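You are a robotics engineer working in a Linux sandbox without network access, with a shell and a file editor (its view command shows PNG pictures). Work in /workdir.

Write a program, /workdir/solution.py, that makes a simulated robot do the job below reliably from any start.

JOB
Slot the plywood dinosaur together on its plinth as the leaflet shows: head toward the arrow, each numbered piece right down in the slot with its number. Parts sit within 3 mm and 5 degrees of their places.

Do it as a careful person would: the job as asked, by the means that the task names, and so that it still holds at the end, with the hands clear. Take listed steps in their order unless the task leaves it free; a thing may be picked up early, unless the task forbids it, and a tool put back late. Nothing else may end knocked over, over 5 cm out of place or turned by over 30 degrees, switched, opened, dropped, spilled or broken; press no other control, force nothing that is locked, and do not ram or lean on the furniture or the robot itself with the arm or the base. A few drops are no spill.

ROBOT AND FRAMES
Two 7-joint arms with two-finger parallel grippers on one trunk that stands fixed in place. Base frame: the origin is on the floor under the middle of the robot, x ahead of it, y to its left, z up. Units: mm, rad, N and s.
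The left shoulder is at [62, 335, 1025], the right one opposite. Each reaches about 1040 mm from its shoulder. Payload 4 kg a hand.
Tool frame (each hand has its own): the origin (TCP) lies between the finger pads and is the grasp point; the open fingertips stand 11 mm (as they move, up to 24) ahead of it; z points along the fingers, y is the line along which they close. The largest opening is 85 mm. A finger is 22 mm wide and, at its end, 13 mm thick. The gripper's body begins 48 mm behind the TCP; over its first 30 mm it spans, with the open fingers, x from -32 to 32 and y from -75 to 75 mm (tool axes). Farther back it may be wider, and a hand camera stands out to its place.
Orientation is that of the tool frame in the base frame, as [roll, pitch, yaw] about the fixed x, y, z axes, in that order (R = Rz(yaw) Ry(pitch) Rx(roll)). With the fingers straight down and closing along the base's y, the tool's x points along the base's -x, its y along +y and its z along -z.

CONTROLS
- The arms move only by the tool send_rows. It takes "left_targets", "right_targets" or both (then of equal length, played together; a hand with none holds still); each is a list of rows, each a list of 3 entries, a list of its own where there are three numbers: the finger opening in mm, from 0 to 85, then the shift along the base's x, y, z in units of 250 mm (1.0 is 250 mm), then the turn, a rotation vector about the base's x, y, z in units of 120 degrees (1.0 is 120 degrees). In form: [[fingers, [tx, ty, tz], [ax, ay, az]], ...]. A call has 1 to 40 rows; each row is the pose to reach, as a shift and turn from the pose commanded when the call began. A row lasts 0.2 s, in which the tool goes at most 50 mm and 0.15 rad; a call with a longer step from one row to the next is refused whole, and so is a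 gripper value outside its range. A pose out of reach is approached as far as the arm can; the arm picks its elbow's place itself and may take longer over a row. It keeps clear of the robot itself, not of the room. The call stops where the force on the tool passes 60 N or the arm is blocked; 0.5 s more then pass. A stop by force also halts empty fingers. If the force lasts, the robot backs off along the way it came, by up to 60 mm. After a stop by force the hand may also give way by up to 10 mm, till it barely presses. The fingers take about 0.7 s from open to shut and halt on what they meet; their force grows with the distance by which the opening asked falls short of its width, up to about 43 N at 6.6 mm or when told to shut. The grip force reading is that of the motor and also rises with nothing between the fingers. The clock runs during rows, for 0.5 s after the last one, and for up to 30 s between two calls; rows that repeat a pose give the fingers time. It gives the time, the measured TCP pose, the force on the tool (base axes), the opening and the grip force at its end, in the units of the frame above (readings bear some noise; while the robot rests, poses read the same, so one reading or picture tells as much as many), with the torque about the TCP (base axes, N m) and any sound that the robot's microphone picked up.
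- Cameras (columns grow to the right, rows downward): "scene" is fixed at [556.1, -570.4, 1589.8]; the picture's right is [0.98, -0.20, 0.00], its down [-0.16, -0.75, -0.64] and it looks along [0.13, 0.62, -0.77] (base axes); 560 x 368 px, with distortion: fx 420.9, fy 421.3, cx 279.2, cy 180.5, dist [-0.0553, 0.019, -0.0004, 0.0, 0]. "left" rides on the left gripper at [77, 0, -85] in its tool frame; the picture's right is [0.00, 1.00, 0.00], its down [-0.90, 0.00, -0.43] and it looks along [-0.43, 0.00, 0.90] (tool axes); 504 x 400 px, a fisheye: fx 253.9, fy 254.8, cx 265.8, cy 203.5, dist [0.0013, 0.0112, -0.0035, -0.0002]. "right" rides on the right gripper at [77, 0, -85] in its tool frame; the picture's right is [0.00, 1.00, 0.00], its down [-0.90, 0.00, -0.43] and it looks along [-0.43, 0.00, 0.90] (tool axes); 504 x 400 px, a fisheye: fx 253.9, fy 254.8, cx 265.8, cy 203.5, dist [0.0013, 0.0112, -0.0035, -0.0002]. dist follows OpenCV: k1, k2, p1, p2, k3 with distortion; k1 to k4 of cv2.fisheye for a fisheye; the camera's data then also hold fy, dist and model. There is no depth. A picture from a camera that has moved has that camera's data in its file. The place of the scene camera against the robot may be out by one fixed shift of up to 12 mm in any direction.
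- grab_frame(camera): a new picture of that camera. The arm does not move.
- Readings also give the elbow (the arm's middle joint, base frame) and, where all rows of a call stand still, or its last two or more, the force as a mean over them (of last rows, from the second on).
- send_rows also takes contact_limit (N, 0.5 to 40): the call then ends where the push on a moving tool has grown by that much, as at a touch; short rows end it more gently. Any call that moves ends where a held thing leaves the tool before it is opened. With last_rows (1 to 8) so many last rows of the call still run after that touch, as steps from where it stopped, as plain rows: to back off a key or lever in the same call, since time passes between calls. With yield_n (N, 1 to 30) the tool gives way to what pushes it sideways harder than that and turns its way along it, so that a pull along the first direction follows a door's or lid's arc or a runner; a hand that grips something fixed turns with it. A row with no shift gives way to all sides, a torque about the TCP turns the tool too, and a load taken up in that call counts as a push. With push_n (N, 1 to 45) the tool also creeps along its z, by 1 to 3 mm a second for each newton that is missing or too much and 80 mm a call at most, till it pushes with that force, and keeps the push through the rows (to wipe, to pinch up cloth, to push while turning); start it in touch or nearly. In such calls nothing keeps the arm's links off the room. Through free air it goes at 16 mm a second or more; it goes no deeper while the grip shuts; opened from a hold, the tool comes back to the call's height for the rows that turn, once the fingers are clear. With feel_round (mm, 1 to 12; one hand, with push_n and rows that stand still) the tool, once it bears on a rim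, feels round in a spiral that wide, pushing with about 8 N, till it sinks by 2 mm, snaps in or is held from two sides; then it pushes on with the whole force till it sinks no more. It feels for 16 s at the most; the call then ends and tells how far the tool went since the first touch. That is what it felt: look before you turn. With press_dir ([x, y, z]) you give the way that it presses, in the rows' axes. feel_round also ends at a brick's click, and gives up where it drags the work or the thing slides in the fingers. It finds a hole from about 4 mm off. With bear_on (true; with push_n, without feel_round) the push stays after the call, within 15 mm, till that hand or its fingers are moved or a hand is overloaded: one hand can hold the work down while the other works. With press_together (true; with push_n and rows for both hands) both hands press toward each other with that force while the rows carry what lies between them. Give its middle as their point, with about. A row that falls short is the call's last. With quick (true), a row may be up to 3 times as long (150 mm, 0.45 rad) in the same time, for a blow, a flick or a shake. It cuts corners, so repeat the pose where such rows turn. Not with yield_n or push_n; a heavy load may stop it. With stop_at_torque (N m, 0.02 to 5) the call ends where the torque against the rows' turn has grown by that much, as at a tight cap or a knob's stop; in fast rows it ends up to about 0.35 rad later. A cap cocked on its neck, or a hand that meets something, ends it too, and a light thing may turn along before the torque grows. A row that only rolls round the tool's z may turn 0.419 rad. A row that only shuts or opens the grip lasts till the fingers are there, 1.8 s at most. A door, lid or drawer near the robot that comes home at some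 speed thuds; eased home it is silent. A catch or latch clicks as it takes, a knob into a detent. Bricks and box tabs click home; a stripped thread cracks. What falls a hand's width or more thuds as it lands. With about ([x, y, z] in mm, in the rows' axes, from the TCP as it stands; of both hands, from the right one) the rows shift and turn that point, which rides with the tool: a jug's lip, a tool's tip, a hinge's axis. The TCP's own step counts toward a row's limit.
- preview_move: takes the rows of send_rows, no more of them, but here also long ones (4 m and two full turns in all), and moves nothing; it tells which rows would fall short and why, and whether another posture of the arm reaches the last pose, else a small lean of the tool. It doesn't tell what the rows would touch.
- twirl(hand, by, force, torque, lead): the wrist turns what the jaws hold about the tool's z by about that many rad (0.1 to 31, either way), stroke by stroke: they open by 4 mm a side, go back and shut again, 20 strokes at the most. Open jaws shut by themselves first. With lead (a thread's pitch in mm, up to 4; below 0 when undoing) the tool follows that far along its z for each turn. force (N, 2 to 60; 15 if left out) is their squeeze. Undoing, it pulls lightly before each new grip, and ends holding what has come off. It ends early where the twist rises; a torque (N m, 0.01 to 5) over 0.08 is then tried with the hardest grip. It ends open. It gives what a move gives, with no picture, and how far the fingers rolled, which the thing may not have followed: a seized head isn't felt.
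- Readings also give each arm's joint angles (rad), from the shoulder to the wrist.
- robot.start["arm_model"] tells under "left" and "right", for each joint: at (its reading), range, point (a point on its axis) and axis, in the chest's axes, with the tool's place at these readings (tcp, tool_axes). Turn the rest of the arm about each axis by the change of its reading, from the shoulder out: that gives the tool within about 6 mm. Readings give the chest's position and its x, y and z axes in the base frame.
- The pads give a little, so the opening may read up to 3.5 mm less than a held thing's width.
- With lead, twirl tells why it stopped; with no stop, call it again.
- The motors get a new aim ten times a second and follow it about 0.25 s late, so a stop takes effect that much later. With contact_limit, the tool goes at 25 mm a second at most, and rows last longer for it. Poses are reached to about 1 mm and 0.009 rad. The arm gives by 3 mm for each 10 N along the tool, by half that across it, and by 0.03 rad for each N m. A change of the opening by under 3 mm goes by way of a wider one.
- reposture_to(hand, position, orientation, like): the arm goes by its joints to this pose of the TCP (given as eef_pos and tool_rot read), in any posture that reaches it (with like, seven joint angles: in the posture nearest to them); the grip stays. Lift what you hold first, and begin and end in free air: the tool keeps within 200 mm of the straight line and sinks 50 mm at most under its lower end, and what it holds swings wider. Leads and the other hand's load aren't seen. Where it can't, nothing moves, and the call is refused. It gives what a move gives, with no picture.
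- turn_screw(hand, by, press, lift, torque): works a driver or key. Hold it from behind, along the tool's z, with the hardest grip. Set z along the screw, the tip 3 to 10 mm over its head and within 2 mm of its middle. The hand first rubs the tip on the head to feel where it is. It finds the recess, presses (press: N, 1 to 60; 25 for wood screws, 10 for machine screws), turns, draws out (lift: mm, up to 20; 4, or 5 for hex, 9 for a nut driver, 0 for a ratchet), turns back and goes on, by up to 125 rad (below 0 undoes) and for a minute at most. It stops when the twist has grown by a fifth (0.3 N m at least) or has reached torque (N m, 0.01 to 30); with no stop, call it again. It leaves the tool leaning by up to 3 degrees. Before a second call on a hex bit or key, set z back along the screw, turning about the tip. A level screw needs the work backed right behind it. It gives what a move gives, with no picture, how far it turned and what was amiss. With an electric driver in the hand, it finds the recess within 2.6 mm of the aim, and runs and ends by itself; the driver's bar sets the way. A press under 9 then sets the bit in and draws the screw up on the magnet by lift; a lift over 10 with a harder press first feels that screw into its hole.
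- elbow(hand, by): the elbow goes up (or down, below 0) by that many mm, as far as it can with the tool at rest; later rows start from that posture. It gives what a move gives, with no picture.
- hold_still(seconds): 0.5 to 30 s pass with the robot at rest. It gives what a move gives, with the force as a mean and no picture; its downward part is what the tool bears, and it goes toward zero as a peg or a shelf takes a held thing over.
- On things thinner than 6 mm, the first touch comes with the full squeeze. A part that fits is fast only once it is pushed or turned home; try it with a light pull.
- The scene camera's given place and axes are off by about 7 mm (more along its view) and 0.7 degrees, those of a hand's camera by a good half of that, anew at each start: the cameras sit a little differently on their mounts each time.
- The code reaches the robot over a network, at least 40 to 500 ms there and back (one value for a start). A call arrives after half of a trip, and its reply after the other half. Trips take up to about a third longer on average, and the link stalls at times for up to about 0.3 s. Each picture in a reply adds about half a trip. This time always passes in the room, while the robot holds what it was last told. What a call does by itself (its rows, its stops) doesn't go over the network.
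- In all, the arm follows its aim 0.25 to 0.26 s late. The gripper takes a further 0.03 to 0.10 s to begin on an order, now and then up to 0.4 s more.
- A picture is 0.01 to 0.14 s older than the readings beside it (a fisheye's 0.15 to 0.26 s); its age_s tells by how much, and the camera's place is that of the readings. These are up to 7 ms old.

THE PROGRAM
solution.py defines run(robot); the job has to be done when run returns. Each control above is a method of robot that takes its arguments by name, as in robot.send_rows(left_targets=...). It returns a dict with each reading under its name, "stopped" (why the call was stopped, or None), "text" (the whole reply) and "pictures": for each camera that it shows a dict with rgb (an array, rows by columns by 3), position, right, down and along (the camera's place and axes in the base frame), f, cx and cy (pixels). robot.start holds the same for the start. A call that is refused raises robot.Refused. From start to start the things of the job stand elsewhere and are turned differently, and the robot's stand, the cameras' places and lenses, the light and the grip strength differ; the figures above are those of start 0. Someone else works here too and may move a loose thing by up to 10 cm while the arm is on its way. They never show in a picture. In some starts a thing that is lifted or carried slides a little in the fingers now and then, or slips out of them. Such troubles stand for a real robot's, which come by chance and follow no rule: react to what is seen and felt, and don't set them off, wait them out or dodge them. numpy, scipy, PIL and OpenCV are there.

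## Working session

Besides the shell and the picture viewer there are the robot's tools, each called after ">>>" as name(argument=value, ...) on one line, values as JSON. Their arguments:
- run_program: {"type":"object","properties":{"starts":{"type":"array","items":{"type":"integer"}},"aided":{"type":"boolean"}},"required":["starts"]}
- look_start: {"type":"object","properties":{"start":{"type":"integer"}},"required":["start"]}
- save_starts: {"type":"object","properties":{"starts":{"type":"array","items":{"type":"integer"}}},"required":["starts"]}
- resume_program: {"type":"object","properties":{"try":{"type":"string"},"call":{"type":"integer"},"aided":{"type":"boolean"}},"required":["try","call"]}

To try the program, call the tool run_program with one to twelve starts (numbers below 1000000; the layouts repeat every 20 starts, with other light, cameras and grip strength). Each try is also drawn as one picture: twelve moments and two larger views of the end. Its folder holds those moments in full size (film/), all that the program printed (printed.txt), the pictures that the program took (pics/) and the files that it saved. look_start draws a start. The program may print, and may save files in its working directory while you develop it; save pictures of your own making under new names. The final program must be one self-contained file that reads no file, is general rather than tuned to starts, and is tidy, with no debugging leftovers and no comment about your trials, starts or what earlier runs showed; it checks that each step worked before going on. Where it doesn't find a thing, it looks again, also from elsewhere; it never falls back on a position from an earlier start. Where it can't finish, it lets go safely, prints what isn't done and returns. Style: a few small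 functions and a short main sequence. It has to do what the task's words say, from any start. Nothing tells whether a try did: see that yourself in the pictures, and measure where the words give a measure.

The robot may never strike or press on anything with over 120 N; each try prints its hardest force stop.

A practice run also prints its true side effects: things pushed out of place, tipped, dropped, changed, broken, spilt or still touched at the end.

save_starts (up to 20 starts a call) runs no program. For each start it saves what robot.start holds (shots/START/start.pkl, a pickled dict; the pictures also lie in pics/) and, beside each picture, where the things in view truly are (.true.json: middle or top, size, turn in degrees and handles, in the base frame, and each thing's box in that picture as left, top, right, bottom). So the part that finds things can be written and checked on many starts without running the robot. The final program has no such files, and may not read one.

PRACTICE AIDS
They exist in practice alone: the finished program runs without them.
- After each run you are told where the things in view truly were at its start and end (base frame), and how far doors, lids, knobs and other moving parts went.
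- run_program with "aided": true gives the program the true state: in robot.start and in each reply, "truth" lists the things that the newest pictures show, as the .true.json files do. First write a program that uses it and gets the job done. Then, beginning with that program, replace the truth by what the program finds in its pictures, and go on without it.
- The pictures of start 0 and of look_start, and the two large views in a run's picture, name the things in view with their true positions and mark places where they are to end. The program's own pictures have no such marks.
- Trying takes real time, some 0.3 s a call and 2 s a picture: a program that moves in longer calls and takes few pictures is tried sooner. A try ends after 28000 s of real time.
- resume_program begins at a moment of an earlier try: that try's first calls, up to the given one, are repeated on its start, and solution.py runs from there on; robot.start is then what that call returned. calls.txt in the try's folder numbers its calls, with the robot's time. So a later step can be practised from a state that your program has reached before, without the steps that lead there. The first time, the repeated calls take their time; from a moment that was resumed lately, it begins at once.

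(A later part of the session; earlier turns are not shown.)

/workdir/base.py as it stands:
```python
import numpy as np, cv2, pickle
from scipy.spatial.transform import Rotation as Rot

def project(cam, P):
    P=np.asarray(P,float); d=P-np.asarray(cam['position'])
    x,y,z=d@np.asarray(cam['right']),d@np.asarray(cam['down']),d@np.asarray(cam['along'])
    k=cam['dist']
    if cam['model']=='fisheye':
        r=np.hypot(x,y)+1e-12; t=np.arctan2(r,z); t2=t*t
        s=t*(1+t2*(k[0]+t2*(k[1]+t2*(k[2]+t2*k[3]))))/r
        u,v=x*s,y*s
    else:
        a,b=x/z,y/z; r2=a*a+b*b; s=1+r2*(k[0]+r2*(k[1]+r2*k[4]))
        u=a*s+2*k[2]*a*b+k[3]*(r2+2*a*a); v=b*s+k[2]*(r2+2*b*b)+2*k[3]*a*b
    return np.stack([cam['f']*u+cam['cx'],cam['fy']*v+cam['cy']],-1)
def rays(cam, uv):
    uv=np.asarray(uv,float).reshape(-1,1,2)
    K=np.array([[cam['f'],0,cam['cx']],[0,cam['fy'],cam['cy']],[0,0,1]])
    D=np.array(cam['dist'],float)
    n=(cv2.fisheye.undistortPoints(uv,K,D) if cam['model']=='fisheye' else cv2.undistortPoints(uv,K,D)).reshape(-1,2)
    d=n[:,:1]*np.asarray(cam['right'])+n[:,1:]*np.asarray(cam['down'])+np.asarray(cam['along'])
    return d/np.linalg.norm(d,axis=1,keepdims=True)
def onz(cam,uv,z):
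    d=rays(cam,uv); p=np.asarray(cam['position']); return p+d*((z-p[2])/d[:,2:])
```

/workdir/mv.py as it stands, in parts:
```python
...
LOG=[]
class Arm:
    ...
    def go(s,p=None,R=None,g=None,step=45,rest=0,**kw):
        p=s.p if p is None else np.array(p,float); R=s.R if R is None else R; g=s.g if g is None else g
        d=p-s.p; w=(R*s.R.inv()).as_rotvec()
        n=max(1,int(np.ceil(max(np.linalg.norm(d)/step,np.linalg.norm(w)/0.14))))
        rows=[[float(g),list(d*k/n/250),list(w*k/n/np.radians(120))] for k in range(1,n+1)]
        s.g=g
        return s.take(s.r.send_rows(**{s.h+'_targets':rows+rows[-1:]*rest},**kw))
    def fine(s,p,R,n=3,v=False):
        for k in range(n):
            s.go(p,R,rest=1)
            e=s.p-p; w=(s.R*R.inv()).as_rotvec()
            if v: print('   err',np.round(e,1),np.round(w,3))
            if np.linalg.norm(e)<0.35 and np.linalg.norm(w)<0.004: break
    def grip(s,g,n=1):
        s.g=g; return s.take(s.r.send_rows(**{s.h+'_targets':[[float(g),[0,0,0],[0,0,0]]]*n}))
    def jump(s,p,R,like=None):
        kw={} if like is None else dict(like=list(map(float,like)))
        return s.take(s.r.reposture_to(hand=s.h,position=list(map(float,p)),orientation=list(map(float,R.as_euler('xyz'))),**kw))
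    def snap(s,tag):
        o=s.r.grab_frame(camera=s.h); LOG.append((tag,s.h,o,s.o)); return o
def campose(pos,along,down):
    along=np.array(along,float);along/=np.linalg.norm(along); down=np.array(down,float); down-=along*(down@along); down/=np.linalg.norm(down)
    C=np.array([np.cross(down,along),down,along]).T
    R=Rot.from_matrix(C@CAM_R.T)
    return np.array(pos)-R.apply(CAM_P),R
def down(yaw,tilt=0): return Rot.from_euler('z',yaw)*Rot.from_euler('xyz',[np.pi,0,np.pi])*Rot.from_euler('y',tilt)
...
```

```bash
cd /workdir; head -50 runs/005_start17/printed.txt; cat runs/005_start17/calls.txt | tail -30 | tr '\n' ';'
```

```text
settle test
[0.6 0.9 2.3]
 hold [0.6 0.9 2.3]
 hold [0.6 0.9 2.3]
   err [ 0.   0.1 -1.1] [ 0.    -0.002 -0.002]
   err [ 0.2 -0.1 -0.1] [-0.     0.004  0.004]
   err [ 0.1 -0.2 -0.9] [-0.     0.004  0.004]
   err [-0.3 -0.1 -0.7] [ 0.001 -0.005 -0.006]
   err [-0.1  1.2  0.1] [0.001 0.003 0.004]
[3.5 0.4 1.2]
 hold [3.2 0.7 1.6]
 hold [3.1 0.7 1.4]
   err [-1.  -0.8  0.8] [ 0.001 -0.    -0.007]
   err [ 0.1  0.4 -0.5] [0.001 0.    0.004]
   err [-1.   0.4  0.1] [0.001 0.    0.004]
   err [-1.1 -0.7 -0.3] [ 0.001 -0.    -0.006]
   err [-1.1 -0.7 -0.2] [-0.001 -0.     0.004]
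[ 1.4 -1.2  0.2]
 hold [ 1.3 -0.9  0.6]
 hold [ 1.3 -0.9  0.5]
   err [0.2 0.3 0.5] [-0.     0.    -0.005]
   err [-1.1 -0.5 -0.4] [-0.001  0.    -0.008]
   err [ 1.   0.3 -1. ] [0.    0.    0.004]
   err [0.6 0.5 0.5] [0.    0.    0.002]
   err [-0.6 -0.9  0. ] [0.    0.    0.002]
(0.5, 0, 0) [1.  0.9 0.4]
(0.5, 0, 0) [-0.4 -0.9 -1.7]
(0.5, 0, 0) [0.1 0.1 0.1]
(-0.5, 0, 0) [0. 0. 0.]
(-0.5, 0, 0) [0. 0. 0.]
(-0.5, 0, 0) [0. 0. 0.]
(0, 1, 0) [0.3 1.  0.1]
(0, -1, 0) [ 0.  -0.1  0. ]
(0, 0, -1) [-2.  -0.3 -1. ]
(0, 0, -1) [ 0.   0.2 -0.8]
(0, 0, 1) [ 0.6 -0.5  0.7]
0 [ 692.6 -268.   837.8] [-0.209  1.103 -0.845  0.979  0.759  1.326  2.655]
1 [ 694.2 -267.6  838.6] [-0.155  1.056 -0.672  0.979  0.606  1.274  1.724]
2 [ 695.  -268.1  837.6] [-0.087  1.014 -0.461  0.976  0.41   1.229  0.831]
3 [ 693.2 -267.4  837.8] [-0.012  0.979 -0.264  0.991  0.23   1.194 -0.084]
4 [ 694.  -269.   848.5] [ 0.     0.716 -0.197  1.667  0.623  0.325 -0.667]
5 [ 694.8 -268.1  838.4] [ 0.265  0.899  0.068  1.178  0.279  0.99  -1.424]
6 [ 694.5 -268.6  817.4] [ 0.105  0.991  0.023  1.    -0.019  1.155 -1.648]
7 [ 693.  -267.5  858.8] [-0.171  0.977 -0.19   0.991 -0.258  1.22  -1.398]
8 [ 694.8 -267.   836.6] [ 0.003  0.984 -0.232  0.979  0.209  1.199 -0.67 ]
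   STOP stopped in row 8 (right hand): the force on the tool changed by as much as was asked; the commanded pose now lies on the row's line, as far along as the tool got
time_s: 73.4
left_eef_pos: [481.5, 251.5, 1044.8]
left_tool_rot: [-3.141, 0.0, -3.141]
left_ft_force: [-0.1, -0.4, -0.2]
31 37.3 s send_rows;32 38.4 s send_rows;33 39.5 s send_rows;34 40.6 s send_rows;35 41.7 s send_rows;36 43.0 s send_rows;37 43.2 s grab_frame;38 46.0 s send_rows;39 46.2 s grab_frame;40 49.0 s send_rows;41 49.2 s grab_frame;42 52.0 s send_rows;43 52.2 s grab_frame;44 54.4 s send_rows;45 54.6 s grab_frame;46 57.4 s send_rows;47 57.6 s grab_frame;48 59.8 s send_rows;49 60.0 s grab_frame;50 61.8 s send_rows;51 62.0 s grab_frame;52 65.0 s send_rows;53 65.2 s grab_frame;54 68.0 s send_rows;55 70.3 s send_rows;56 71.2 s send_rows;57 73.4 s send_rows;58 77.1 s send_rows;59 78.2 s send_rows;60 78.4 s grab_frame;
```

```bash
cd /workdir; cat > cal0.py <<'E'
from base import *
from scipy.optimize import least_squares
from scipy.ndimage import map_coordinates
from PIL import Image
L=pickle.load(open('runs/005_start17/log.pkl','rb'))
cams=[o['pictures'][h] for t,h,o,q in L if t.startswith('pl')]
def adj(cam,c):
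    A=np.array([cam['right'],cam['down'],cam['along']]).T
    B=A@Rot.from_rotvec(c[3:6]).as_matrix(); d=dict(cam); d['position']=cam['position']+A@c[:3]; d['right'],d['down'],d['along']=B.T; return d
def rect(cam,org,ex,ey,w,h,s):
    X,Y=np.meshgrid(np.arange(-w,w,s),np.arange(-h,h,s))
    uv=project(cam,org+X[...,None]*ex+Y[...,None]*ey).astype(np.float32)
    return cv2.remap(cam['rgb'],uv[...,0],uv[...,1],cv2.INTER_CUBIC)
def fr(p):
    a=p[3]; return np.array(p[:3]),np.array([np.cos(a),np.sin(a),0]),np.array([-np.sin(a),np.cos(a),0])
p0=np.array([704,-268,758,np.radians(12)])
H=np.array([[-64,22],[-64,-22],[64,30],[64,-30]],float)
c=np.zeros(6); p=p0.copy()
for it in range(4):
    obs=[]
    for i,cam in enumerate(cams):
        o,ex,ey=fr(p); ca=adj(cam,c)
        for j,h in enumerate(H):
            im=rect(ca,o+h[0]*ex+h[1]*ey,ex,ey,12,13,0.1).astype(float).mean(2)
            bg=np.percentile(im,70); m=(im<bg*0.62).astype(np.uint8)
            n,lab,st,ce=cv2.connectedComponentsWithStats(m)
            if n<2: continue
            k=1+np.argmax(st[1:,4]); x,y,w,hh,a=st[k]
            if x==0 or y==0 or x+w==240 or y+hh==260 or not 8000<a<17000: continue
            q=h+ce[k]*0.1-[12,13]
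            obs.append((i,j,project(ca,o+q[0]*ex+q[1]*ey)))
            if it==3: print(i,j,np.round(q,2),w/10,hh/10,a/100)
    def res(x):
        o,ex,ey=fr(np.r_[x[6:8],758,x[8]]); HH=np.array([[-x[9],x[10]],[-x[9],-x[10]],[x[9],x[11]],[x[9],-x[11]]])
        return np.concatenate([project(adj(cams[i],x[:6]),o+HH[j,0]*ex+HH[j,1]*ey)-uv for i,j,uv in obs])
    r=least_squares(res,np.r_[c,p[:2],p[3],64,22,30],loss='soft_l1',f_scale=0.3); x=r.x
    c=x[:6]; p=np.r_[x[6:8],758,x[8]]; H=np.array([[-x[9],x[10]],[-x[9],-x[10]],[x[9],x[11]],[x[9],-x[11]]])
    print(len(obs),np.round(x,4),np.std(r.fun), np.degrees(x[8]))
print(np.sqrt(np.diag(np.linalg.inv(r.jac.T@r.jac)))*0.25)
o,ex,ey=fr(p)
ims=[rect(adj(cam,c),o,ex,ey,105,60,0.125) for cam in cams]
Image.fromarray(np.median(ims,0).astype(np.uint8)).save('v/a.png')
np.save('cal17R.npy',c)
E
python3 cal0.py
```

```text
35 [-1.853800e+00 -1.874000e+00 -1.345600e+00  1.400000e-03  3.200000e-03
  3.500000e-03  7.040448e+02 -2.668030e+02  2.142000e-01  6.274390e+01
  2.200630e+01  2.988930e+01] 0.15319615236682518 12.273581919309333
35 [-1.852900e+00 -1.855600e+00 -1.356900e+00  1.400000e-03  3.200000e-03
  3.600000e-03  7.040443e+02 -2.668028e+02  2.142000e-01  6.274670e+01
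  2.200660e+01  2.989600e+01] 0.152099358047769 12.272232050704657
35 [-1.850100e+00 -1.854100e+00 -1.363200e+00  1.500000e-03  3.100000e-03
  3.600000e-03  7.040441e+02 -2.668026e+02  2.142000e-01  6.274850e+01
  2.200790e+01  2.989690e+01] 0.15253450170074803 12.27314255024246
0 0 [-62.72  21.89] 8.6 14.9 123.88
0 1 [-62.68 -22.14] 8.6 14.5 118.79
0 2 [63.13 29.93] 8.2 14.5 111.52
0 3 [ 62.83 -30.08] 8.6 14.5 116.02
1 0 [-62.76  22.03] 8.6 14.8 122.59
1 1 [-62.74 -21.94] 8.6 14.4 117.68
1 2 [62.73 30.2 ] 8.2 14.4 113.28
1 3 [ 62.56 -29.73] 8.7 14.5 117.37
2 0 [-62.69  21.85] 8.4 14.9 119.11
2 1 [-62.71 -22.06] 8.8 14.5 117.87
2 2 [62.84 29.89] 8.4 14.6 117.04
2 3 [ 62.67 -29.88] 8.8 14.6 119.93
3 0 [-62.89  22.06] 8.6 14.9 120.8
3 1 [-62.85 -21.89] 8.8 14.5 118.33
3 2 [62.77 29.89] 8.4 14.7 117.96
3 3 [ 62.57 -29.89] 8.7 14.5 122.63
4 0 [-62.8   22.02] 8.5 15.0 122.15
4 1 [-62.79 -22.03] 8.7 14.7 119.68
4 2 [63.03 29.94] 8.2 14.7 114.29
4 3 [ 62.8  -29.88] 8.7 14.6 121.45
5 0 [-62.92  21.86] 8.7 14.8 120.71
5 1 [-62.84 -22.16] 8.7 14.7 119.28
5 2 [62.79 29.85] 8.3 14.5 114.14
5 3 [ 62.51 -29.98] 8.8 14.5 121.01
6 0 [-62.71  22.16] 8.5 14.9 123.12
6 1 [-62.66 -21.97] 8.6 14.6 120.48
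6 3 [ 62.5  -29.65] 8.8 14.7 122.61
7 0 [-62.84  21.89] 8.5 14.7 120.57
7 1 [-62.77 -22.12] 8.8 14.6 121.17
7 2 [62.89 29.88] 8.2 14.6 111.79
7 3 [ 62.56 -29.91] 8.7 14.6 121.06
8 0 [-62.64  22.19] 8.6 15.0 120.27
8 1 [-62.62 -21.92] 8.7 14.6 117.69
8 2 [62.97 29.88] 8.3 14.6 116.54
8 3 [ 62.7  -29.89] 8.8 14.6 122.99
35 [-1.853000e+00 -1.853400e+00 -1.359500e+00  1.500000e-03  3.200000e-03
  3.600000e-03  7.040443e+02 -2.668028e+02  2.142000e-01  6.274750e+01
  2.200720e+01  2.989660e+01] 0.1526307436706238 12.273123932250828
[0.35453089 0.32392442 0.35023028 0.001689   0.00183699 0.00156596
 0.04303493 0.03981249 0.0016986  0.12261845 0.06681928 0.07620979]
```

View /workdir/v/a.png

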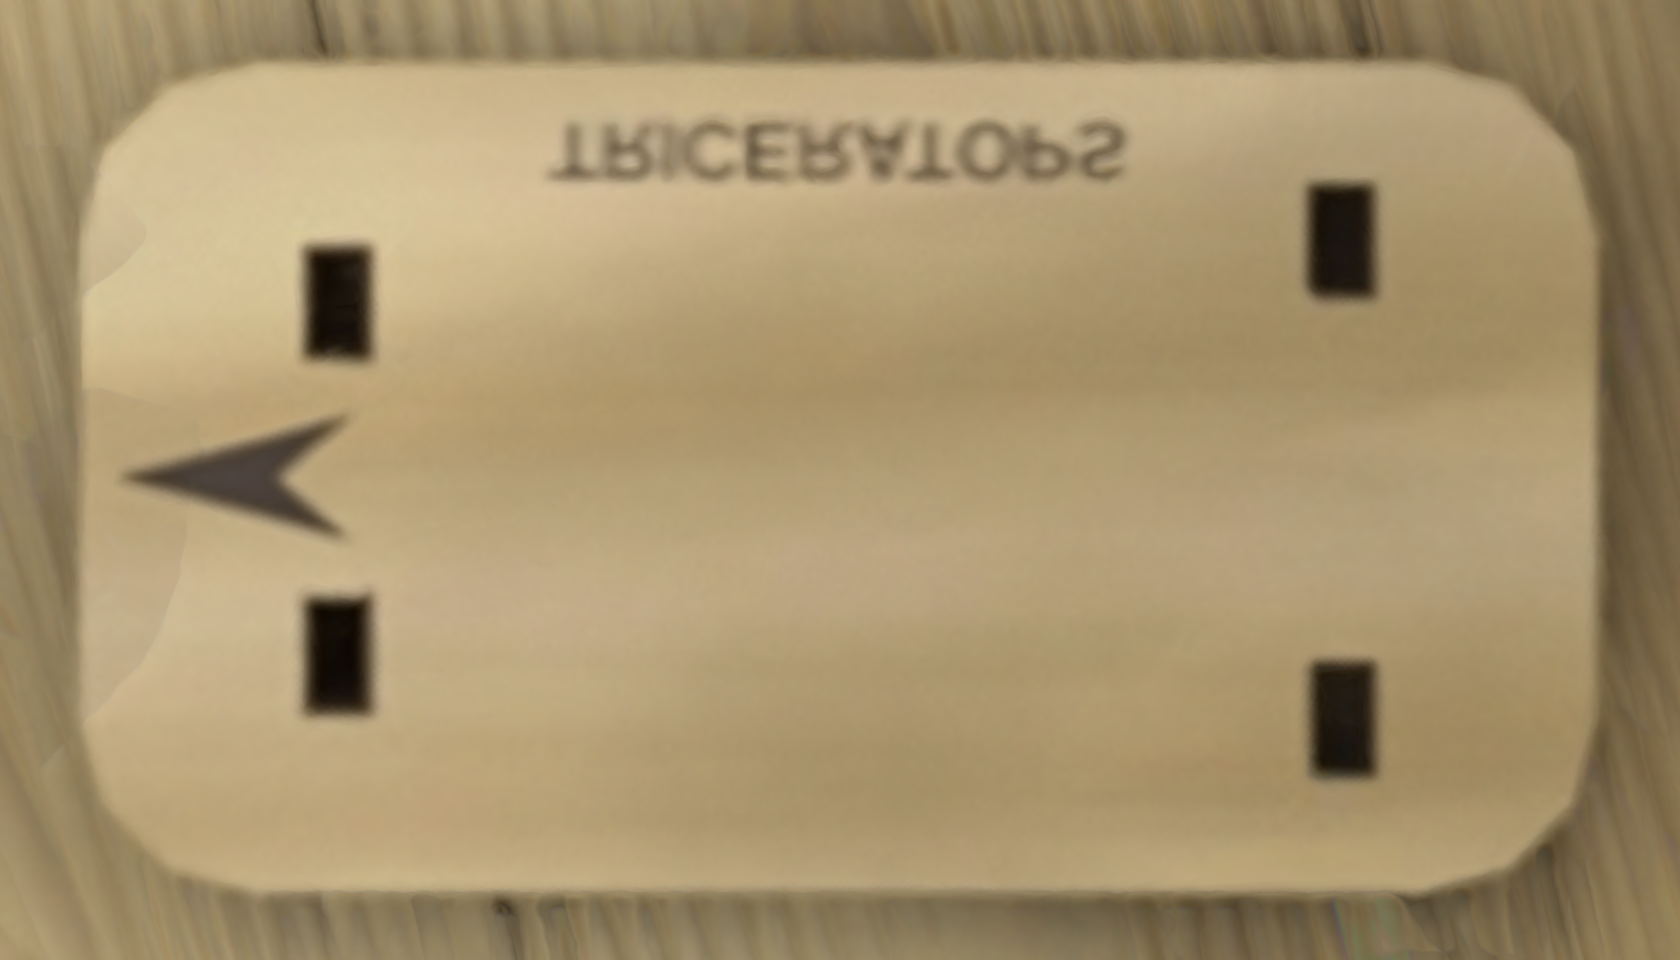

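```bash
cd /workdir; cat > e3.py <<'E'
def run(robot):
    L,R=Arm(robot,'left'),Arm(robot,'right')
    T={t['name']:t for t in robot.start['truth']}
    p,Rm=campose((600,-140,985),(0,0.9031,-0.4294),(0,0,-1))
    R.jump(p,Rm); print(R.p,R.q)
    d=np.radians
    L.go((600,125,950),down(d(90)),g=26)
    for name,tilt in [('hind leg piece',30),('fore leg piece',20),('neck frill',15),('belly rib',15),('horn piece',10),('large tail bone',0),('chest rib',0),('dinosaur spine',0),('shoulder rib',0),('small tail bone',0),('loin rib',0),('flank rib',0)]:
        t=T[name]; top=t['foot_top_z'][1]; Rg=down(d(90),d(tilt)); z=Rg.apply([0,0,1])
        depth={'horn piece':40,'dinosaur spine':18}.get(name,13)
        tip=np.array([t['centre'][0],t['centre'][1],top-depth]); g=tip-24*z
        L.go([g[0],g[1],900],Rg,g=26); L.fine(g+[0,0,depth+8],Rg,2); L.snap(name+' pre'); L.go(g,Rg,step=15); L.fine(g,Rg,2)
        o=L.grip(0,2); print(name,np.round(L.p-g,1),L.q,o['left_grip_width'],o['left_finger_force'],o['left_ft_force'])
        g=L.p.copy()
        L.go(g+[0,0,20],Rg,step=8); L.go([g[0],g[1],930],Rg); L.snap(name+' own')
        Rs=down(d(180),d(tilt)); off=Rot.from_euler('z',d(90)).apply(g-np.array(t['centre']))
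        for dx in ([-100,-35,35,100] if 'spine' in name else [0]):
            L.go(np.array([600+dx,-20,985])+off,Rs,rest=2); R.snap(name+' show'); LOG.append((name+' hold','left',dict(g=g,Rg=Rg.as_matrix(),t=t),L.o))
        L.go([g[0],g[1],930],Rg); L.go(g+[0,0,20],Rg); L.fine(g+[0,0,14],Rg,3); o=L.go(g-[0,0,1],Rg,step=3,contact_limit=5); print('  back',np.round(L.p-g,1),o['left_ft_force'],o['left_grip_width'])
        L.grip(26,2); L.go([g[0],g[1],900],Rg)
    pickle.dump(LOG,open('log.pkl','wb'))
E
cat mv.py e3.py > solution.py
```

```text
(no output)
```

>>> run_program(starts=[17], aided=true)

```text
start 17: the program ran to its end; ended at 350 s after 257 calls; force stops 0; side effects: none; picture: runs/006_start17/film.png
truly, at the start (base frame, mm): model plinth middle [704.0, -268.0, 749.0], turned 12.0 degrees; fore leg piece middle [755.0, 129.0, 790.0], turned -90.0 degrees; hind leg piece middle [755.0, 17.0, 790.0], turned -90.0 degrees; dinosaur spine middle [643.0, 125.0, 772.0], turned -90.0 degrees; horn piece middle [699.0, 96.0, 779.0], turned -90.0 degrees; neck frill middle [755.0, 243.0, 780.0], turned -90.0 degrees; shoulder rib middle [587.0, 9.0, 776.0], turned -90.0 degrees; chest rib middle [699.0, 247.0, 781.0], turned -90.0 degrees; belly rib middle [699.0, 11.0, 785.0], turned -90.0 degrees; flank rib middle [587.0, 247.0, 778.0], turned -90.0 degrees; loin rib middle [587.0, 155.0, 773.0], turned -90.0 degrees; large tail bone middle [699.0, 157.0, 769.0], turned -90.0 degrees; small tail bone middle [587.0, 83.0, 767.0], turned -90.0 degrees; green plug middle [562.0, 416.0, 746.0], turned 180.0 degrees; blue plug middle [605.0, 438.0, 746.0], turned 180.0 degrees; planet gear middle [596.0, -480.0, 747.0], turned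 -90.0 degrees
truly, at the end (base frame, mm): model plinth middle [704.0, -268.0, 749.0], turned 12.0 degrees; fore leg piece middle [756.0, 129.0, 790.0], turned -90.0 degrees; hind leg piece middle [755.0, 18.0, 790.0], turned -90.0 degrees; dinosaur spine middle [643.0, 125.0, 772.0], turned -90.0 degrees; horn piece middle [700.0, 97.0, 779.0], turned -90.0 degrees; neck frill middle [755.0, 242.0, 780.0], turned -89.0 degrees; shoulder rib middle [587.0, 9.0, 776.0], turned -90.0 degrees; chest rib middle [700.0, 245.0, 781.0], turned -90.0 degrees; belly rib middle [699.0, 11.0, 785.0], turned -90.0 degrees; flank rib middle [587.0, 247.0, 778.0], turned -90.0 degrees; loin rib middle [587.0, 153.0, 773.0], turned -90.0 degrees; large tail bone middle [699.0, 156.0, 769.0], turned -90.0 degrees; small tail bone middle [587.0, 84.0, 767.0], turned -90.0 degrees; green plug middle [562.0, 416.0, 746.0], turned 180.0 degrees; yellow plug middle [691.0, 406.0, 746.0], turned 180.0 degrees; blue plug middle [605.0, 438.0, 746.0], turned 180.0 degrees
0.1 10.2] [1.1, -0.2, 1.5] 6.0
fore leg piece [ 0.1 -1.   0.5] [ 0.082  1.199 -0.204  0.529 -0.152  1.372  1.447] 6.3 32.7 [-0.5, -0.9, -0.1]
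   STOP stopped in row 6 (left hand): the force on the tool changed by as much as was asked; the commanded pose now lies on the row's line, as far along as the tool got
  back [0.7 0.2 2.9] [-0.5, 1.3, 0.7] 6.3
neck frill [-0.7  0.5 -0.4] [-0.051  1.185 -0.197  0.595 -0.082  1.368  1.567] 5.7 33.0 [0.0, 0.7, 1.3]
  back [ 0.4 -0.6  0.1] [0.3, 0.4, 1.8] 5.7
belly rib [ 0.5 -0.2  1.6] [ 0.284  1.122 -0.213  0.707 -0.058  1.229  1.218] 5.9 32.3 [-0.2, 0.4, -0.5]
  back [-0.7 -0.4  0.2] [1.0, 0.3, 1.6] 5.9
horn piece [0.  0.1 0.1] [ 0.209  1.1   -0.159  0.864 -0.031  1.14   1.306] 6.0 32.9 [-0.4, 0.1, 0.3]
   STOP stopped in row 5 (left hand): the force on the tool changed by as much as was asked; the commanded pose now lies on the row's line, as far along as the tool got
  back [1.1 0.3 5.8] [0.0, 0.4, 0.2] 6.0
large tail bone [ 0.  -0.9 -0.4] [ 0.227  1.077 -0.101  0.867  0.096  1.201  1.258] 6.1 32.5 [0.3, 0.5, 0.6]
   STOP stopped in row 4 (left hand): the force on the tool changed by as much as was asked; the commanded pose now lies on the row's line, as far along as the tool got
  back [ 0.9  0.2 10.3] [-0.9, 0.4, -1.1] 6.1
chest rib [-0.6  0.1  0.1] [ 0.086  1.    -0.106  0.955  0.099  1.194  1.386] 6.1 32.3 [-0.7, 0.5, -0.5]
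  back [ 1.6 -0.8  0.3] [-0.8, -0.4, 3.1] 6.1
dinosaur spine [0.  0.1 0. ] [ 0.293  0.965 -0.101  1.114  0.101  1.072  1.171] 6.1 33.3 [-0.3, 0.5, 0.6]
   ! left hand out of reach, approached as far as the arm can: row 1 (row 1: joint 4 at its end (1 is at the shoulder); short by 35.0 mm and 0.0 rad)
  back [0.2 0.1 0. ] [-1.0, -0.6, 3.4] 6.1
shoulder rib [0.1 0.4 0.5] [ 0.143  1.176 -1.07   1.101  0.979  1.342  0.504] 5.9 32.3 [0.0, -0.4, 0.1]
   STOP stopped in row 6 (left hand): the force on the tool changed by as much as was asked; the commanded pose now lies on the row's line, as far along as the tool got
  back [0.5 0.1 0.1] [0.0, -0.4, 0.0] 5.9
small tail bone [-0.3 -0.5 -0.4] [-0.03   1.157 -1.079  1.29   1.012  1.251  0.504] 6.0 32.6 [0.4, 0.1, 0.2]
  back [0.7 0.3 0.2] [-0.5, -0.4, -0.3] 6.0
loin rib [-0.6 -0.8 -0.1] [-0.178  1.105 -1.086  1.384  0.991  1.241  0.581] 6.2 32.6 [0.5, 0.7, 0.3]
  back [-0.8 -2.   0. ] [1.4, 0.1, 3.4] 6.2
flank rib [ 1.4 -0.3  0.2] [-0.384  1.07  -1.115  1.468  0.99   1.227  0.709] 5.9 33.0 [1.0, -1.4, -1.0]
  back [-1.   0.3 -0.4] [-1.3, 0.9, 3.9] 5.9
```

```bash
cd /workdir; cat runs/006_start17/printed.txt | cut -c1-200
```

```text
[599.7 -54.9 907.7] [-0.586  1.534 -1.084  1.436 -0.565  0.867  2.215]
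hind leg piece [-0.2 -0.3  0.1] [ 0.154  1.262 -0.258  0.478 -0.278  1.299  1.412] 6.0 33.3 [-0.6, -0.1, 0.1]
   STOP stopped in row 4 (left hand): the force on the tool changed by as much as was asked; the commanded pose now lies on the row's line, as far along as the tool got
  back [ 0.8  0.1 10.2] [1.1, -0.2, 1.5] 6.0
fore leg piece [ 0.1 -1.   0.5] [ 0.082  1.199 -0.204  0.529 -0.152  1.372  1.447] 6.3 32.7 [-0.5, -0.9, -0.1]
   STOP stopped in row 6 (left hand): the force on the tool changed by as much as was asked; the commanded pose now lies on the row's line, as far along as the tool got
  back [0.7 0.2 2.9] [-0.5, 1.3, 0.7] 6.3
neck frill [-0.7  0.5 -0.4] [-0.051  1.185 -0.197  0.595 -0.082  1.368  1.567] 5.7 33.0 [0.0, 0.7, 1.3]
  back [ 0.4 -0.6  0.1] [0.3, 0.4, 1.8] 5.7
belly rib [ 0.5 -0.2  1.6] [ 0.284  1.122 -0.213  0.707 -0.058  1.229  1.218] 5.9 32.3 [-0.2, 0.4, -0.5]
  back [-0.7 -0.4  0.2] [1.0, 0.3, 1.6] 5.9
horn piece [0.  0.1 0.1] [ 0.209  1.1   -0.159  0.864 -0.031  1.14   1.306] 6.0 32.9 [-0.4, 0.1, 0.3]
   STOP stopped in row 5 (left hand): the force on the tool changed by as much as was asked; the commanded pose now lies on the row's line, as far along as the tool got
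  back [1.1 0.3 5.8] [0.0, 0.4, 0.2] 6.0
large tail bone [ 0.  -0.9 -0.4] [ 0.227  1.077 -0.101  0.867  0.096  1.201  1.258] 6.1 32.5 [0.3, 0.5, 0.6]
   STOP stopped in row 4 (left hand): the force on the tool changed by as much as was asked; the commanded pose now lies on the row's line, as far along as the tool got
  back [ 0.9  0.2 10.3] [-0.9, 0.4, -1.1] 6.1
chest rib [-0.6  0.1  0.1] [ 0.086  1.    -0.106  0.955  0.099  1.194  1.386] 6.1 32.3 [-0.7, 0.5, -0.5]
  back [ 1.6 -0.8  0.3] [-0.8, -0.4, 3.1] 6.1
dinosaur spine [0.  0.1 0. ] [ 0.293  0.965 -0.101  1.114  0.101  1.072  1.171] 6.1 33.3 [-0.3, 0.5, 0.6]
   ! left hand out of reach, approached as far as the arm can: row 1 (row 1: joint 4 at its end (1 is at the shoulder); short by 35.0 mm and 0.0 rad)
  back [0.2 0.1 0. ] [-1.0, -0.6, 3.4] 6.1
shoulder rib [0.1 0.4 0.5] [ 0.143  1.176 -1.07   1.101  0.979  1.342  0.504] 5.9 32.3 [0.0, -0.4, 0.1]
   STOP stopped in row 6 (left hand): the force on the tool changed by as much as was asked; the commanded pose now lies on the row's line, as far along as the tool got
  back [0.5 0.1 0.1] [0.0, -0.4, 0.0] 5.9
small tail bone [-0.3 -0.5 -0.4] [-0.03   1.157 -1.079  1.29   1.012  1.251  0.504] 6.0 32.6 [0.4, 0.1, 0.2]
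  back [0.7 0.3 0.2] [-0.5, -0.4, -0.3] 6.0
loin rib [-0.6 -0.8 -0.1] [-0.178  1.105 -1.086  1.384  0.991  1.241  0.581] 6.2 32.6 [0.5, 0.7, 0.3]
  back [-0.8 -2.   0. ] [1.4, 0.1, 3.4] 6.2
flank rib [ 1.4 -0.3  0.2] [-0.384  1.07  -1.115  1.468  0.99   1.227  0.709] 5.9 33.0 [1.0, -1.4, -1.0]
  back [-1.   0.3 -0.4] [-1.3, 0.9, 3.9] 5.9
```

```bash
cd /workdir; cat >> base.py <<'E'
def adj(cam,c):
    A=np.array([cam['right'],cam['down'],cam['along']]).T
    B=A@Rot.from_rotvec(c[3:6]).as_matrix(); d=dict(cam); d['position']=cam['position']+A@c[:3]; d['right'],d['down'],d['along']=B.T; return d
def rect(cam,org,ex,ey,w,h,s):
    X,Y=np.meshgrid(np.arange(-w,w,s)+s/2,np.arange(-h,h,s)+s/2)
    uv=project(cam,org+X[...,None]*ex+Y[...,None]*ey).astype(np.float32)
    return cv2.remap(cam['rgb'],uv[...,0],uv[...,1],cv2.INTER_CUBIC)
E
cat > shape0.py <<'E'
from base import *
from PIL import Image
L=pickle.load(open('runs/006_start17/log.pkl','rb')); c=np.load('cal17R.npy')
V=[]
for i,(t,h,o,q) in enumerate(L):
    if t.endswith('show'):
        d,q=L[i+1][2],L[i+1][3]; cam=adj(o['pictures']['right'],c)
        Rn=Rot.from_euler('xyz',q['left_tool_rot']).as_matrix(); M=Rn@d['Rg'].T
        cen=np.array(d['t']['centre']); cen[2]=746
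        org=np.array(q['left_eef_pos'])+M@(cen-d['g']+[-3,0,0]); ex=M@[0,-1,0]; ez=M@[0,0,1]
        V.append((t[:-5],cam,org,ex,ez))
pickle.dump(V,open('views.pkl','wb'))
def tile(v,w=50,z0=-8,z1=92,s=0.2,x0=0):
    n,cam,org,ex,ez=v
    im=rect(cam,org+ez*(z0+z1)/2+ex*x0,ex,-ez,w,(z1-z0)/2,s); return im
if __name__=='__main__':
    T=[tile(v) for v in V if 'spine' not in v[0]]+[np.zeros((500,500,3),np.uint8)]
    Image.fromarray(np.vstack([np.hstack(T[k:k+4]) for k in (0,4,8)])).save('v/a.png')
    Image.fromarray(np.vstack([tile(v,165,-8,60,1/6) for v in V if 'spine' in v[0]])).save('v/b.png')
E
python3 shape0.py
```

```text
(no output)
```

View /workdir/v/a.png

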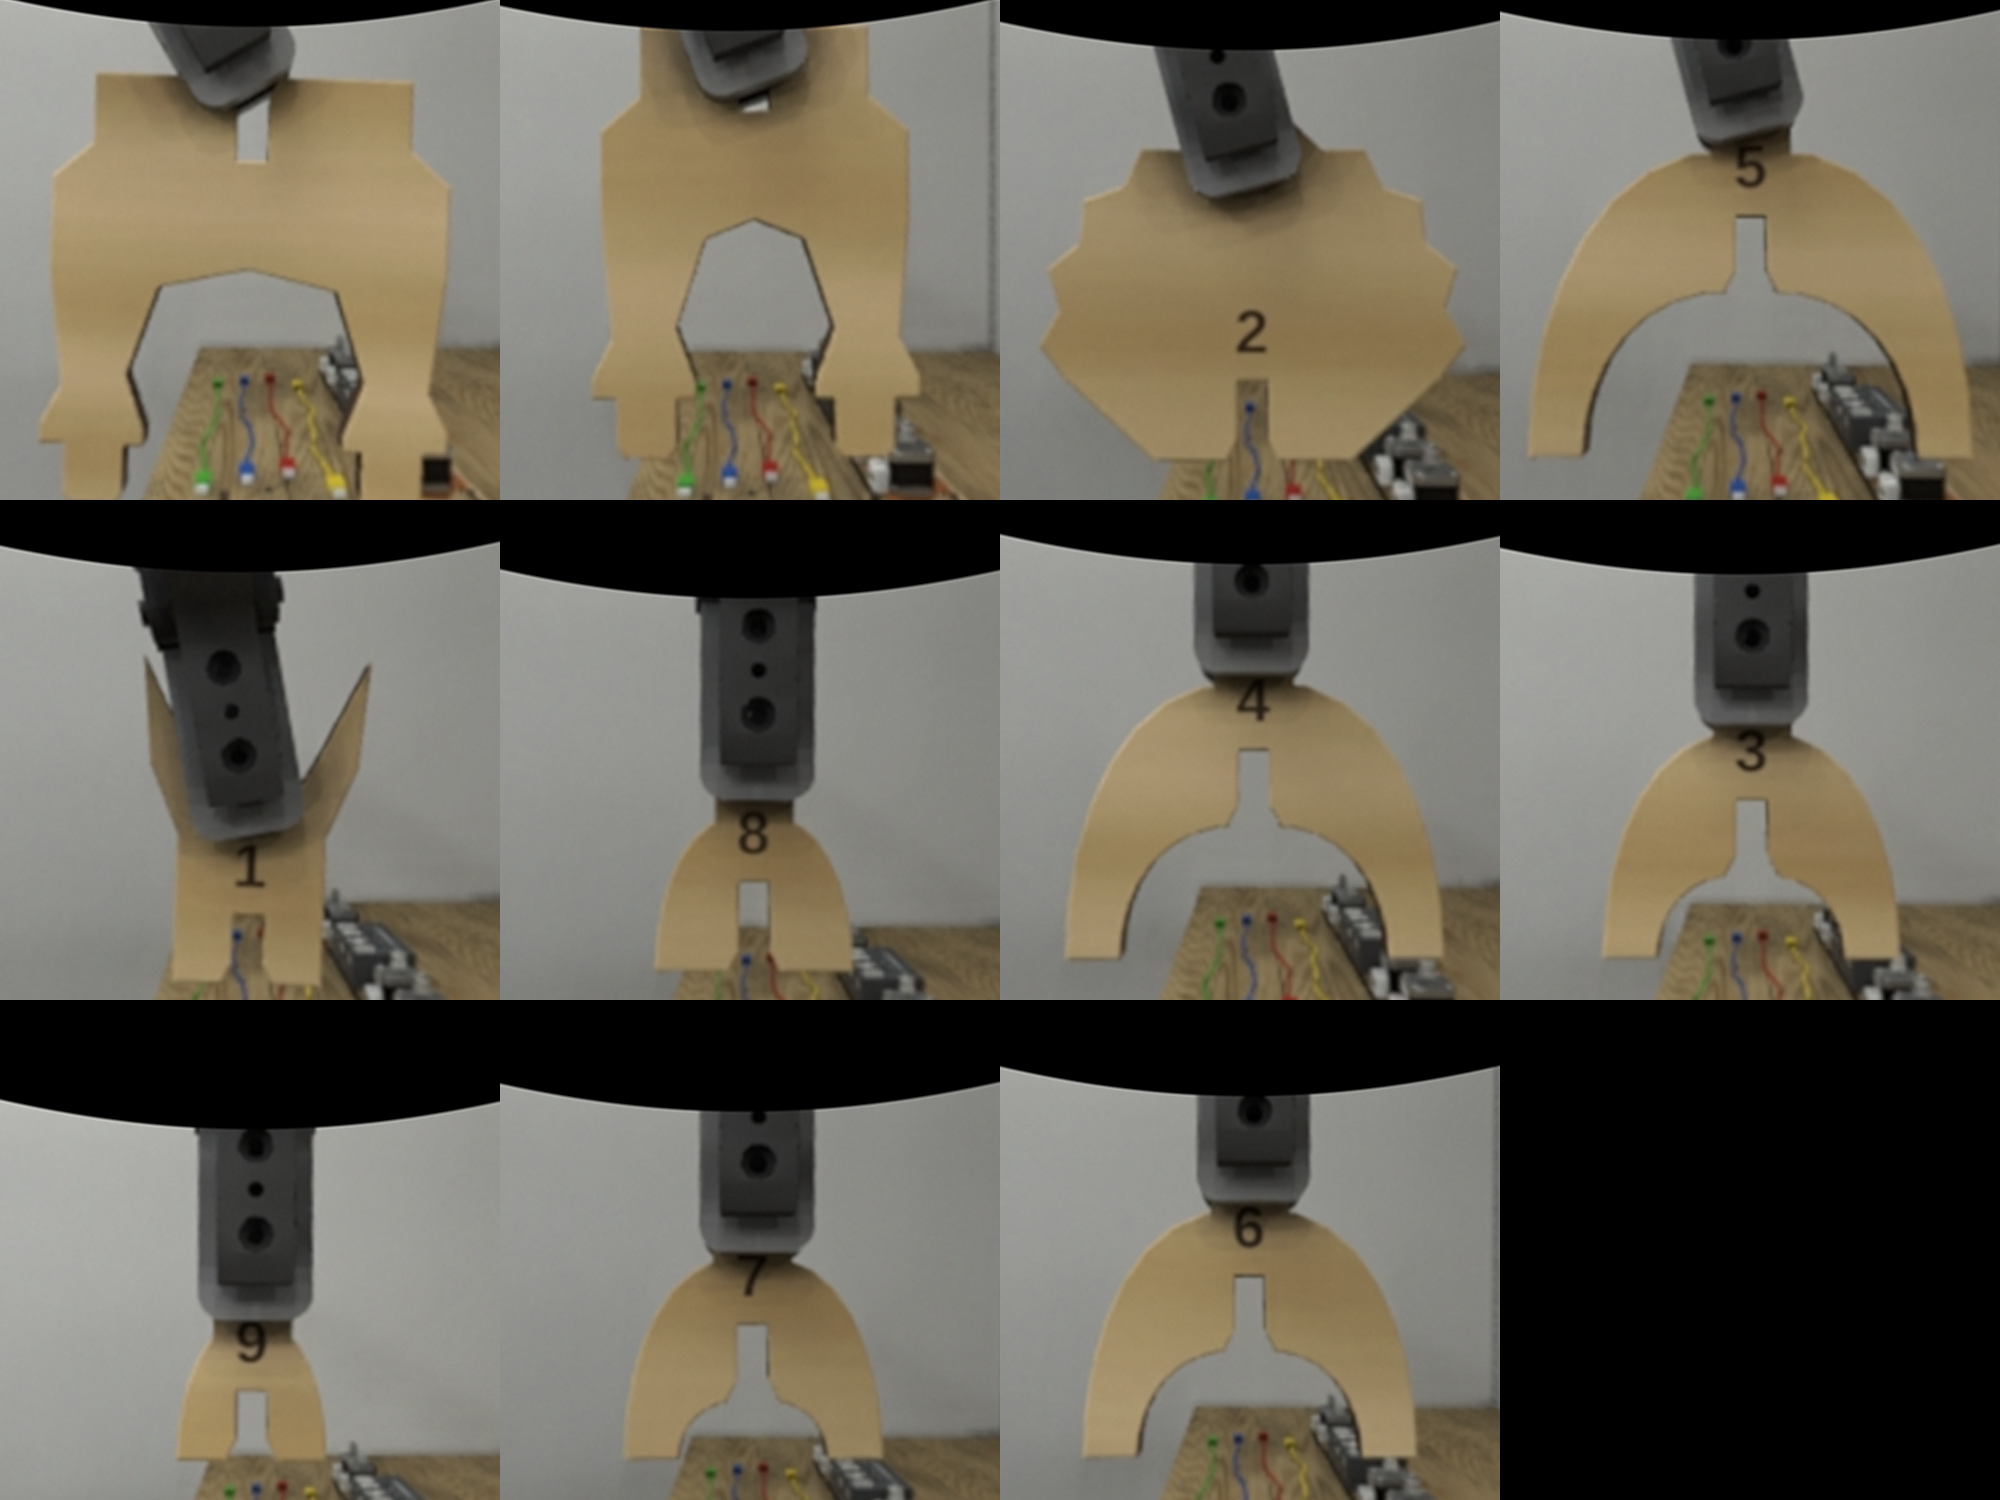

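View /workdir/v/b.png

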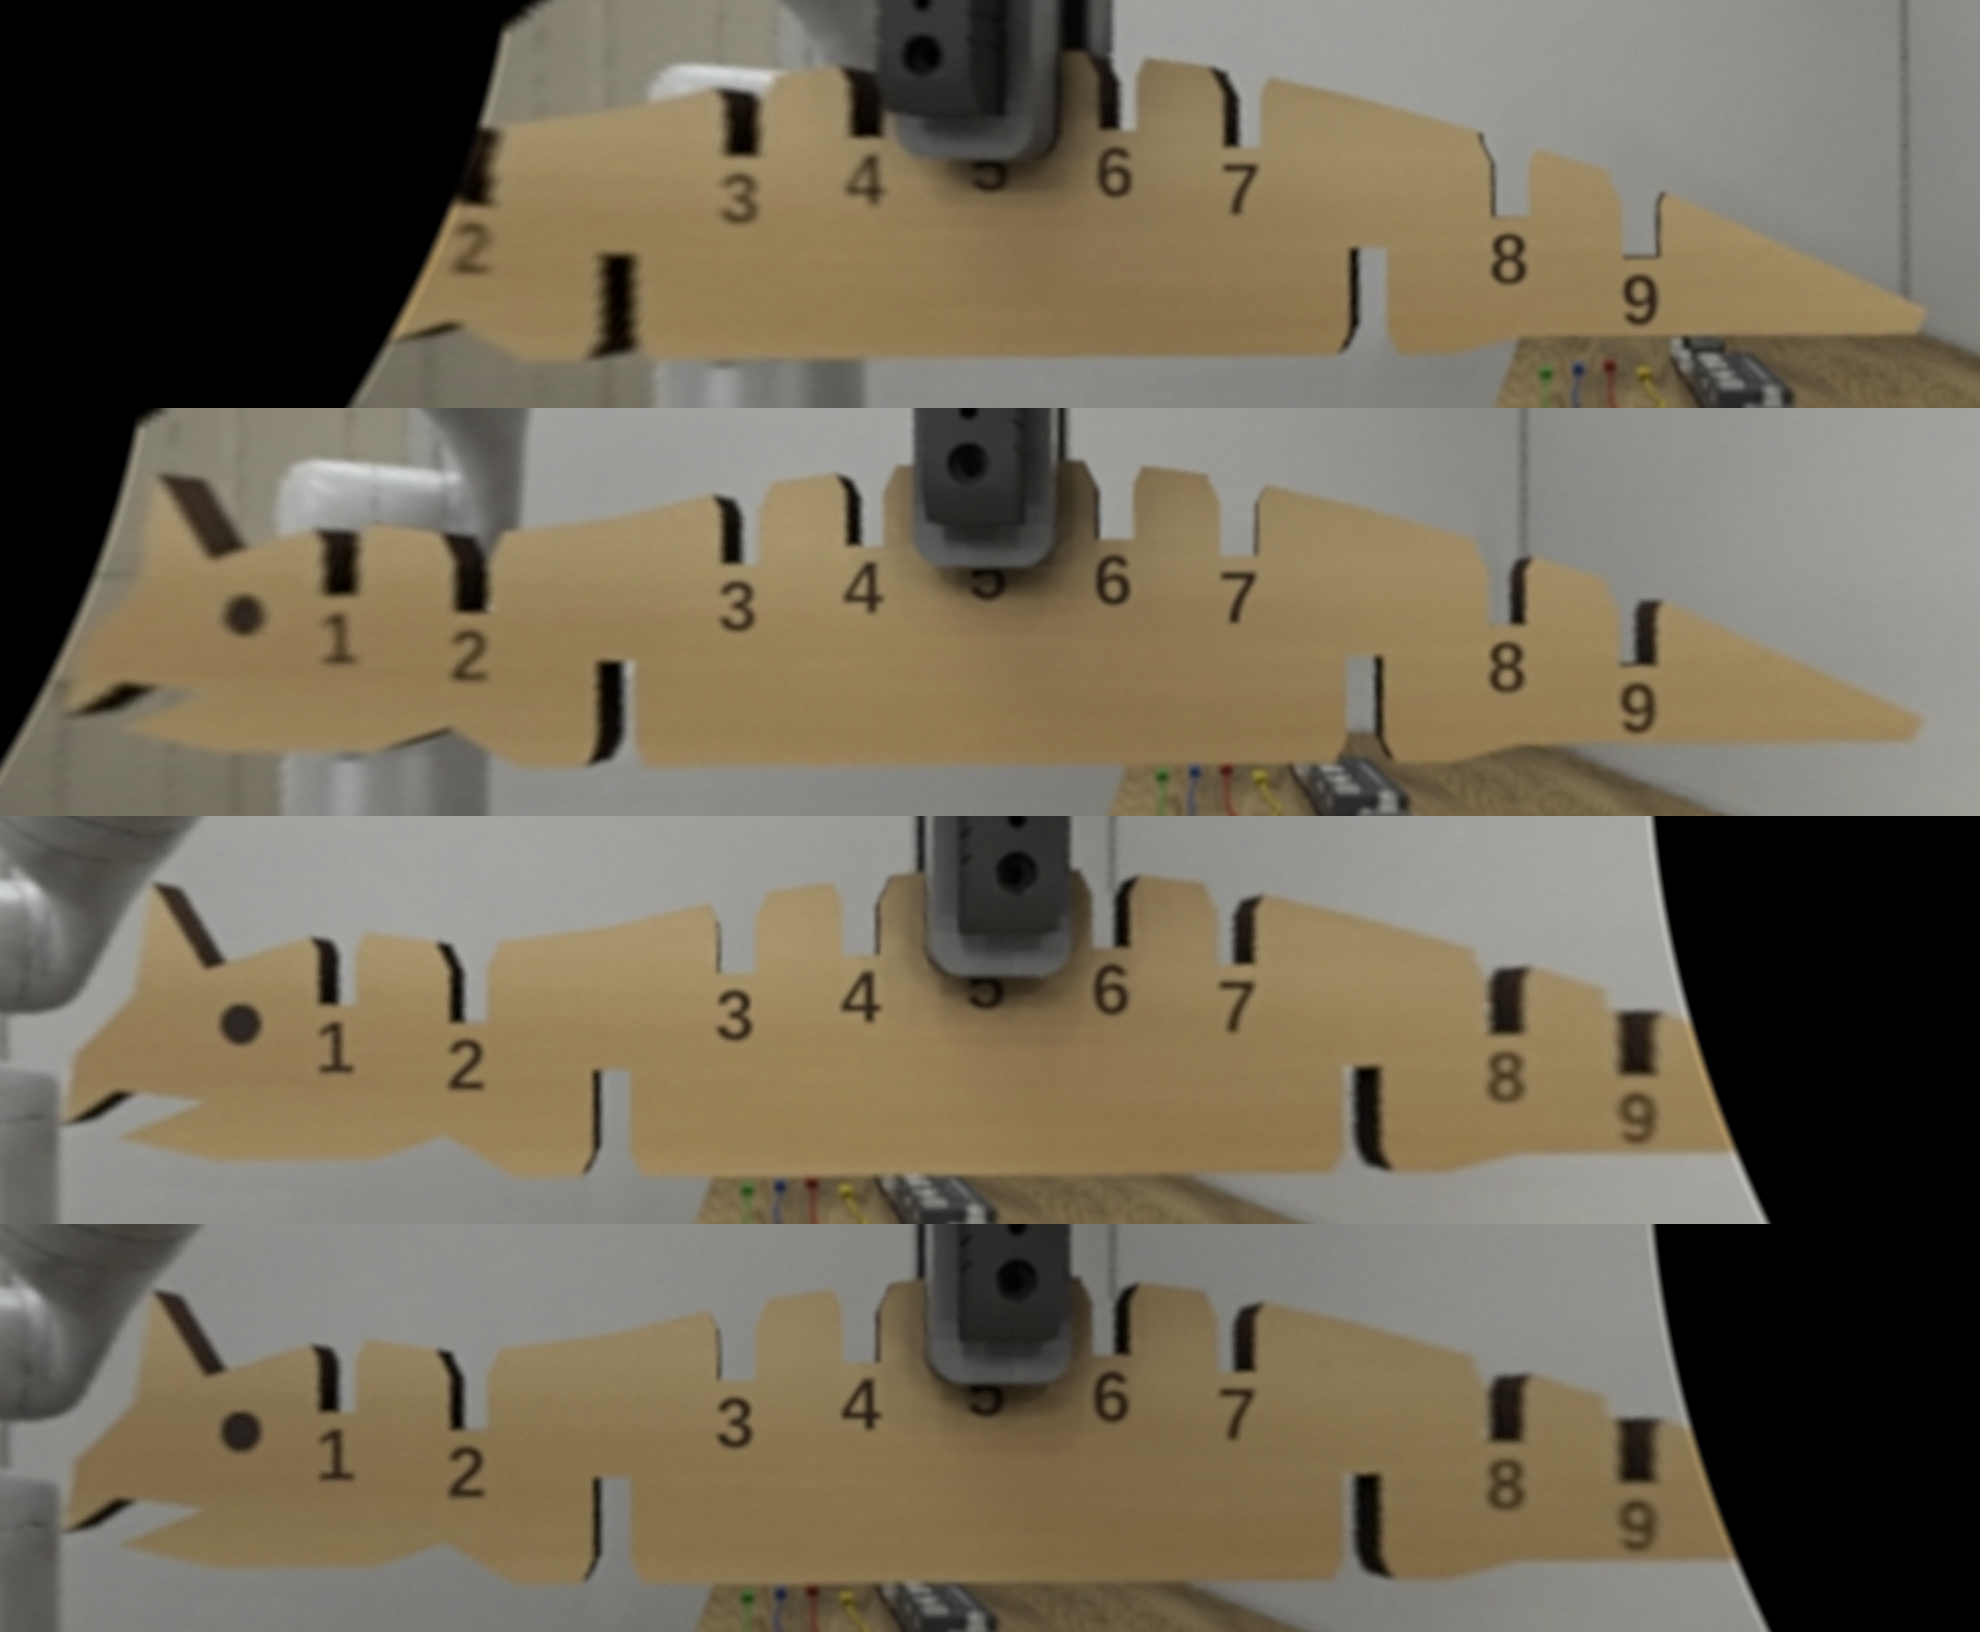

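```bash
cd /workdir; cat > sheet.py <<'E'
import pickle,sys,numpy as np
from PIL import Image, ImageDraw
def sheet(ims,fn,n=3,sc=1.3,labels=None):
    h,w=ims[0].shape[:2]; w,h=int(w*sc),int(h*sc)
    W=Image.new('RGB',(w*n,h*((len(ims)+n-1)//n)))
    for i,t in enumerate(ims):
        im=Image.fromarray(t).resize((w,h),Image.BICUBIC)
        if labels: ImageDraw.Draw(im).text((4,4),labels[i],fill=(255,0,255))
        W.paste(im,((i%n)*w,(i//n)*h))
    W.save(fn)
E
python3 -c "
from sheet import *
L=pickle.load(open('runs/006_start17/log.pkl','rb'))
D={t:o['pictures'][h]['rgb'] for t,h,o,q in L if 'pictures' in o}
sheet([D[k] for k in ['hind leg piece pre','hind leg piece own','belly rib pre','belly rib own','small tail bone pre','dinosaur spine own']],'v/a.png',3,1.2)
"
```

```text
(no output)
```

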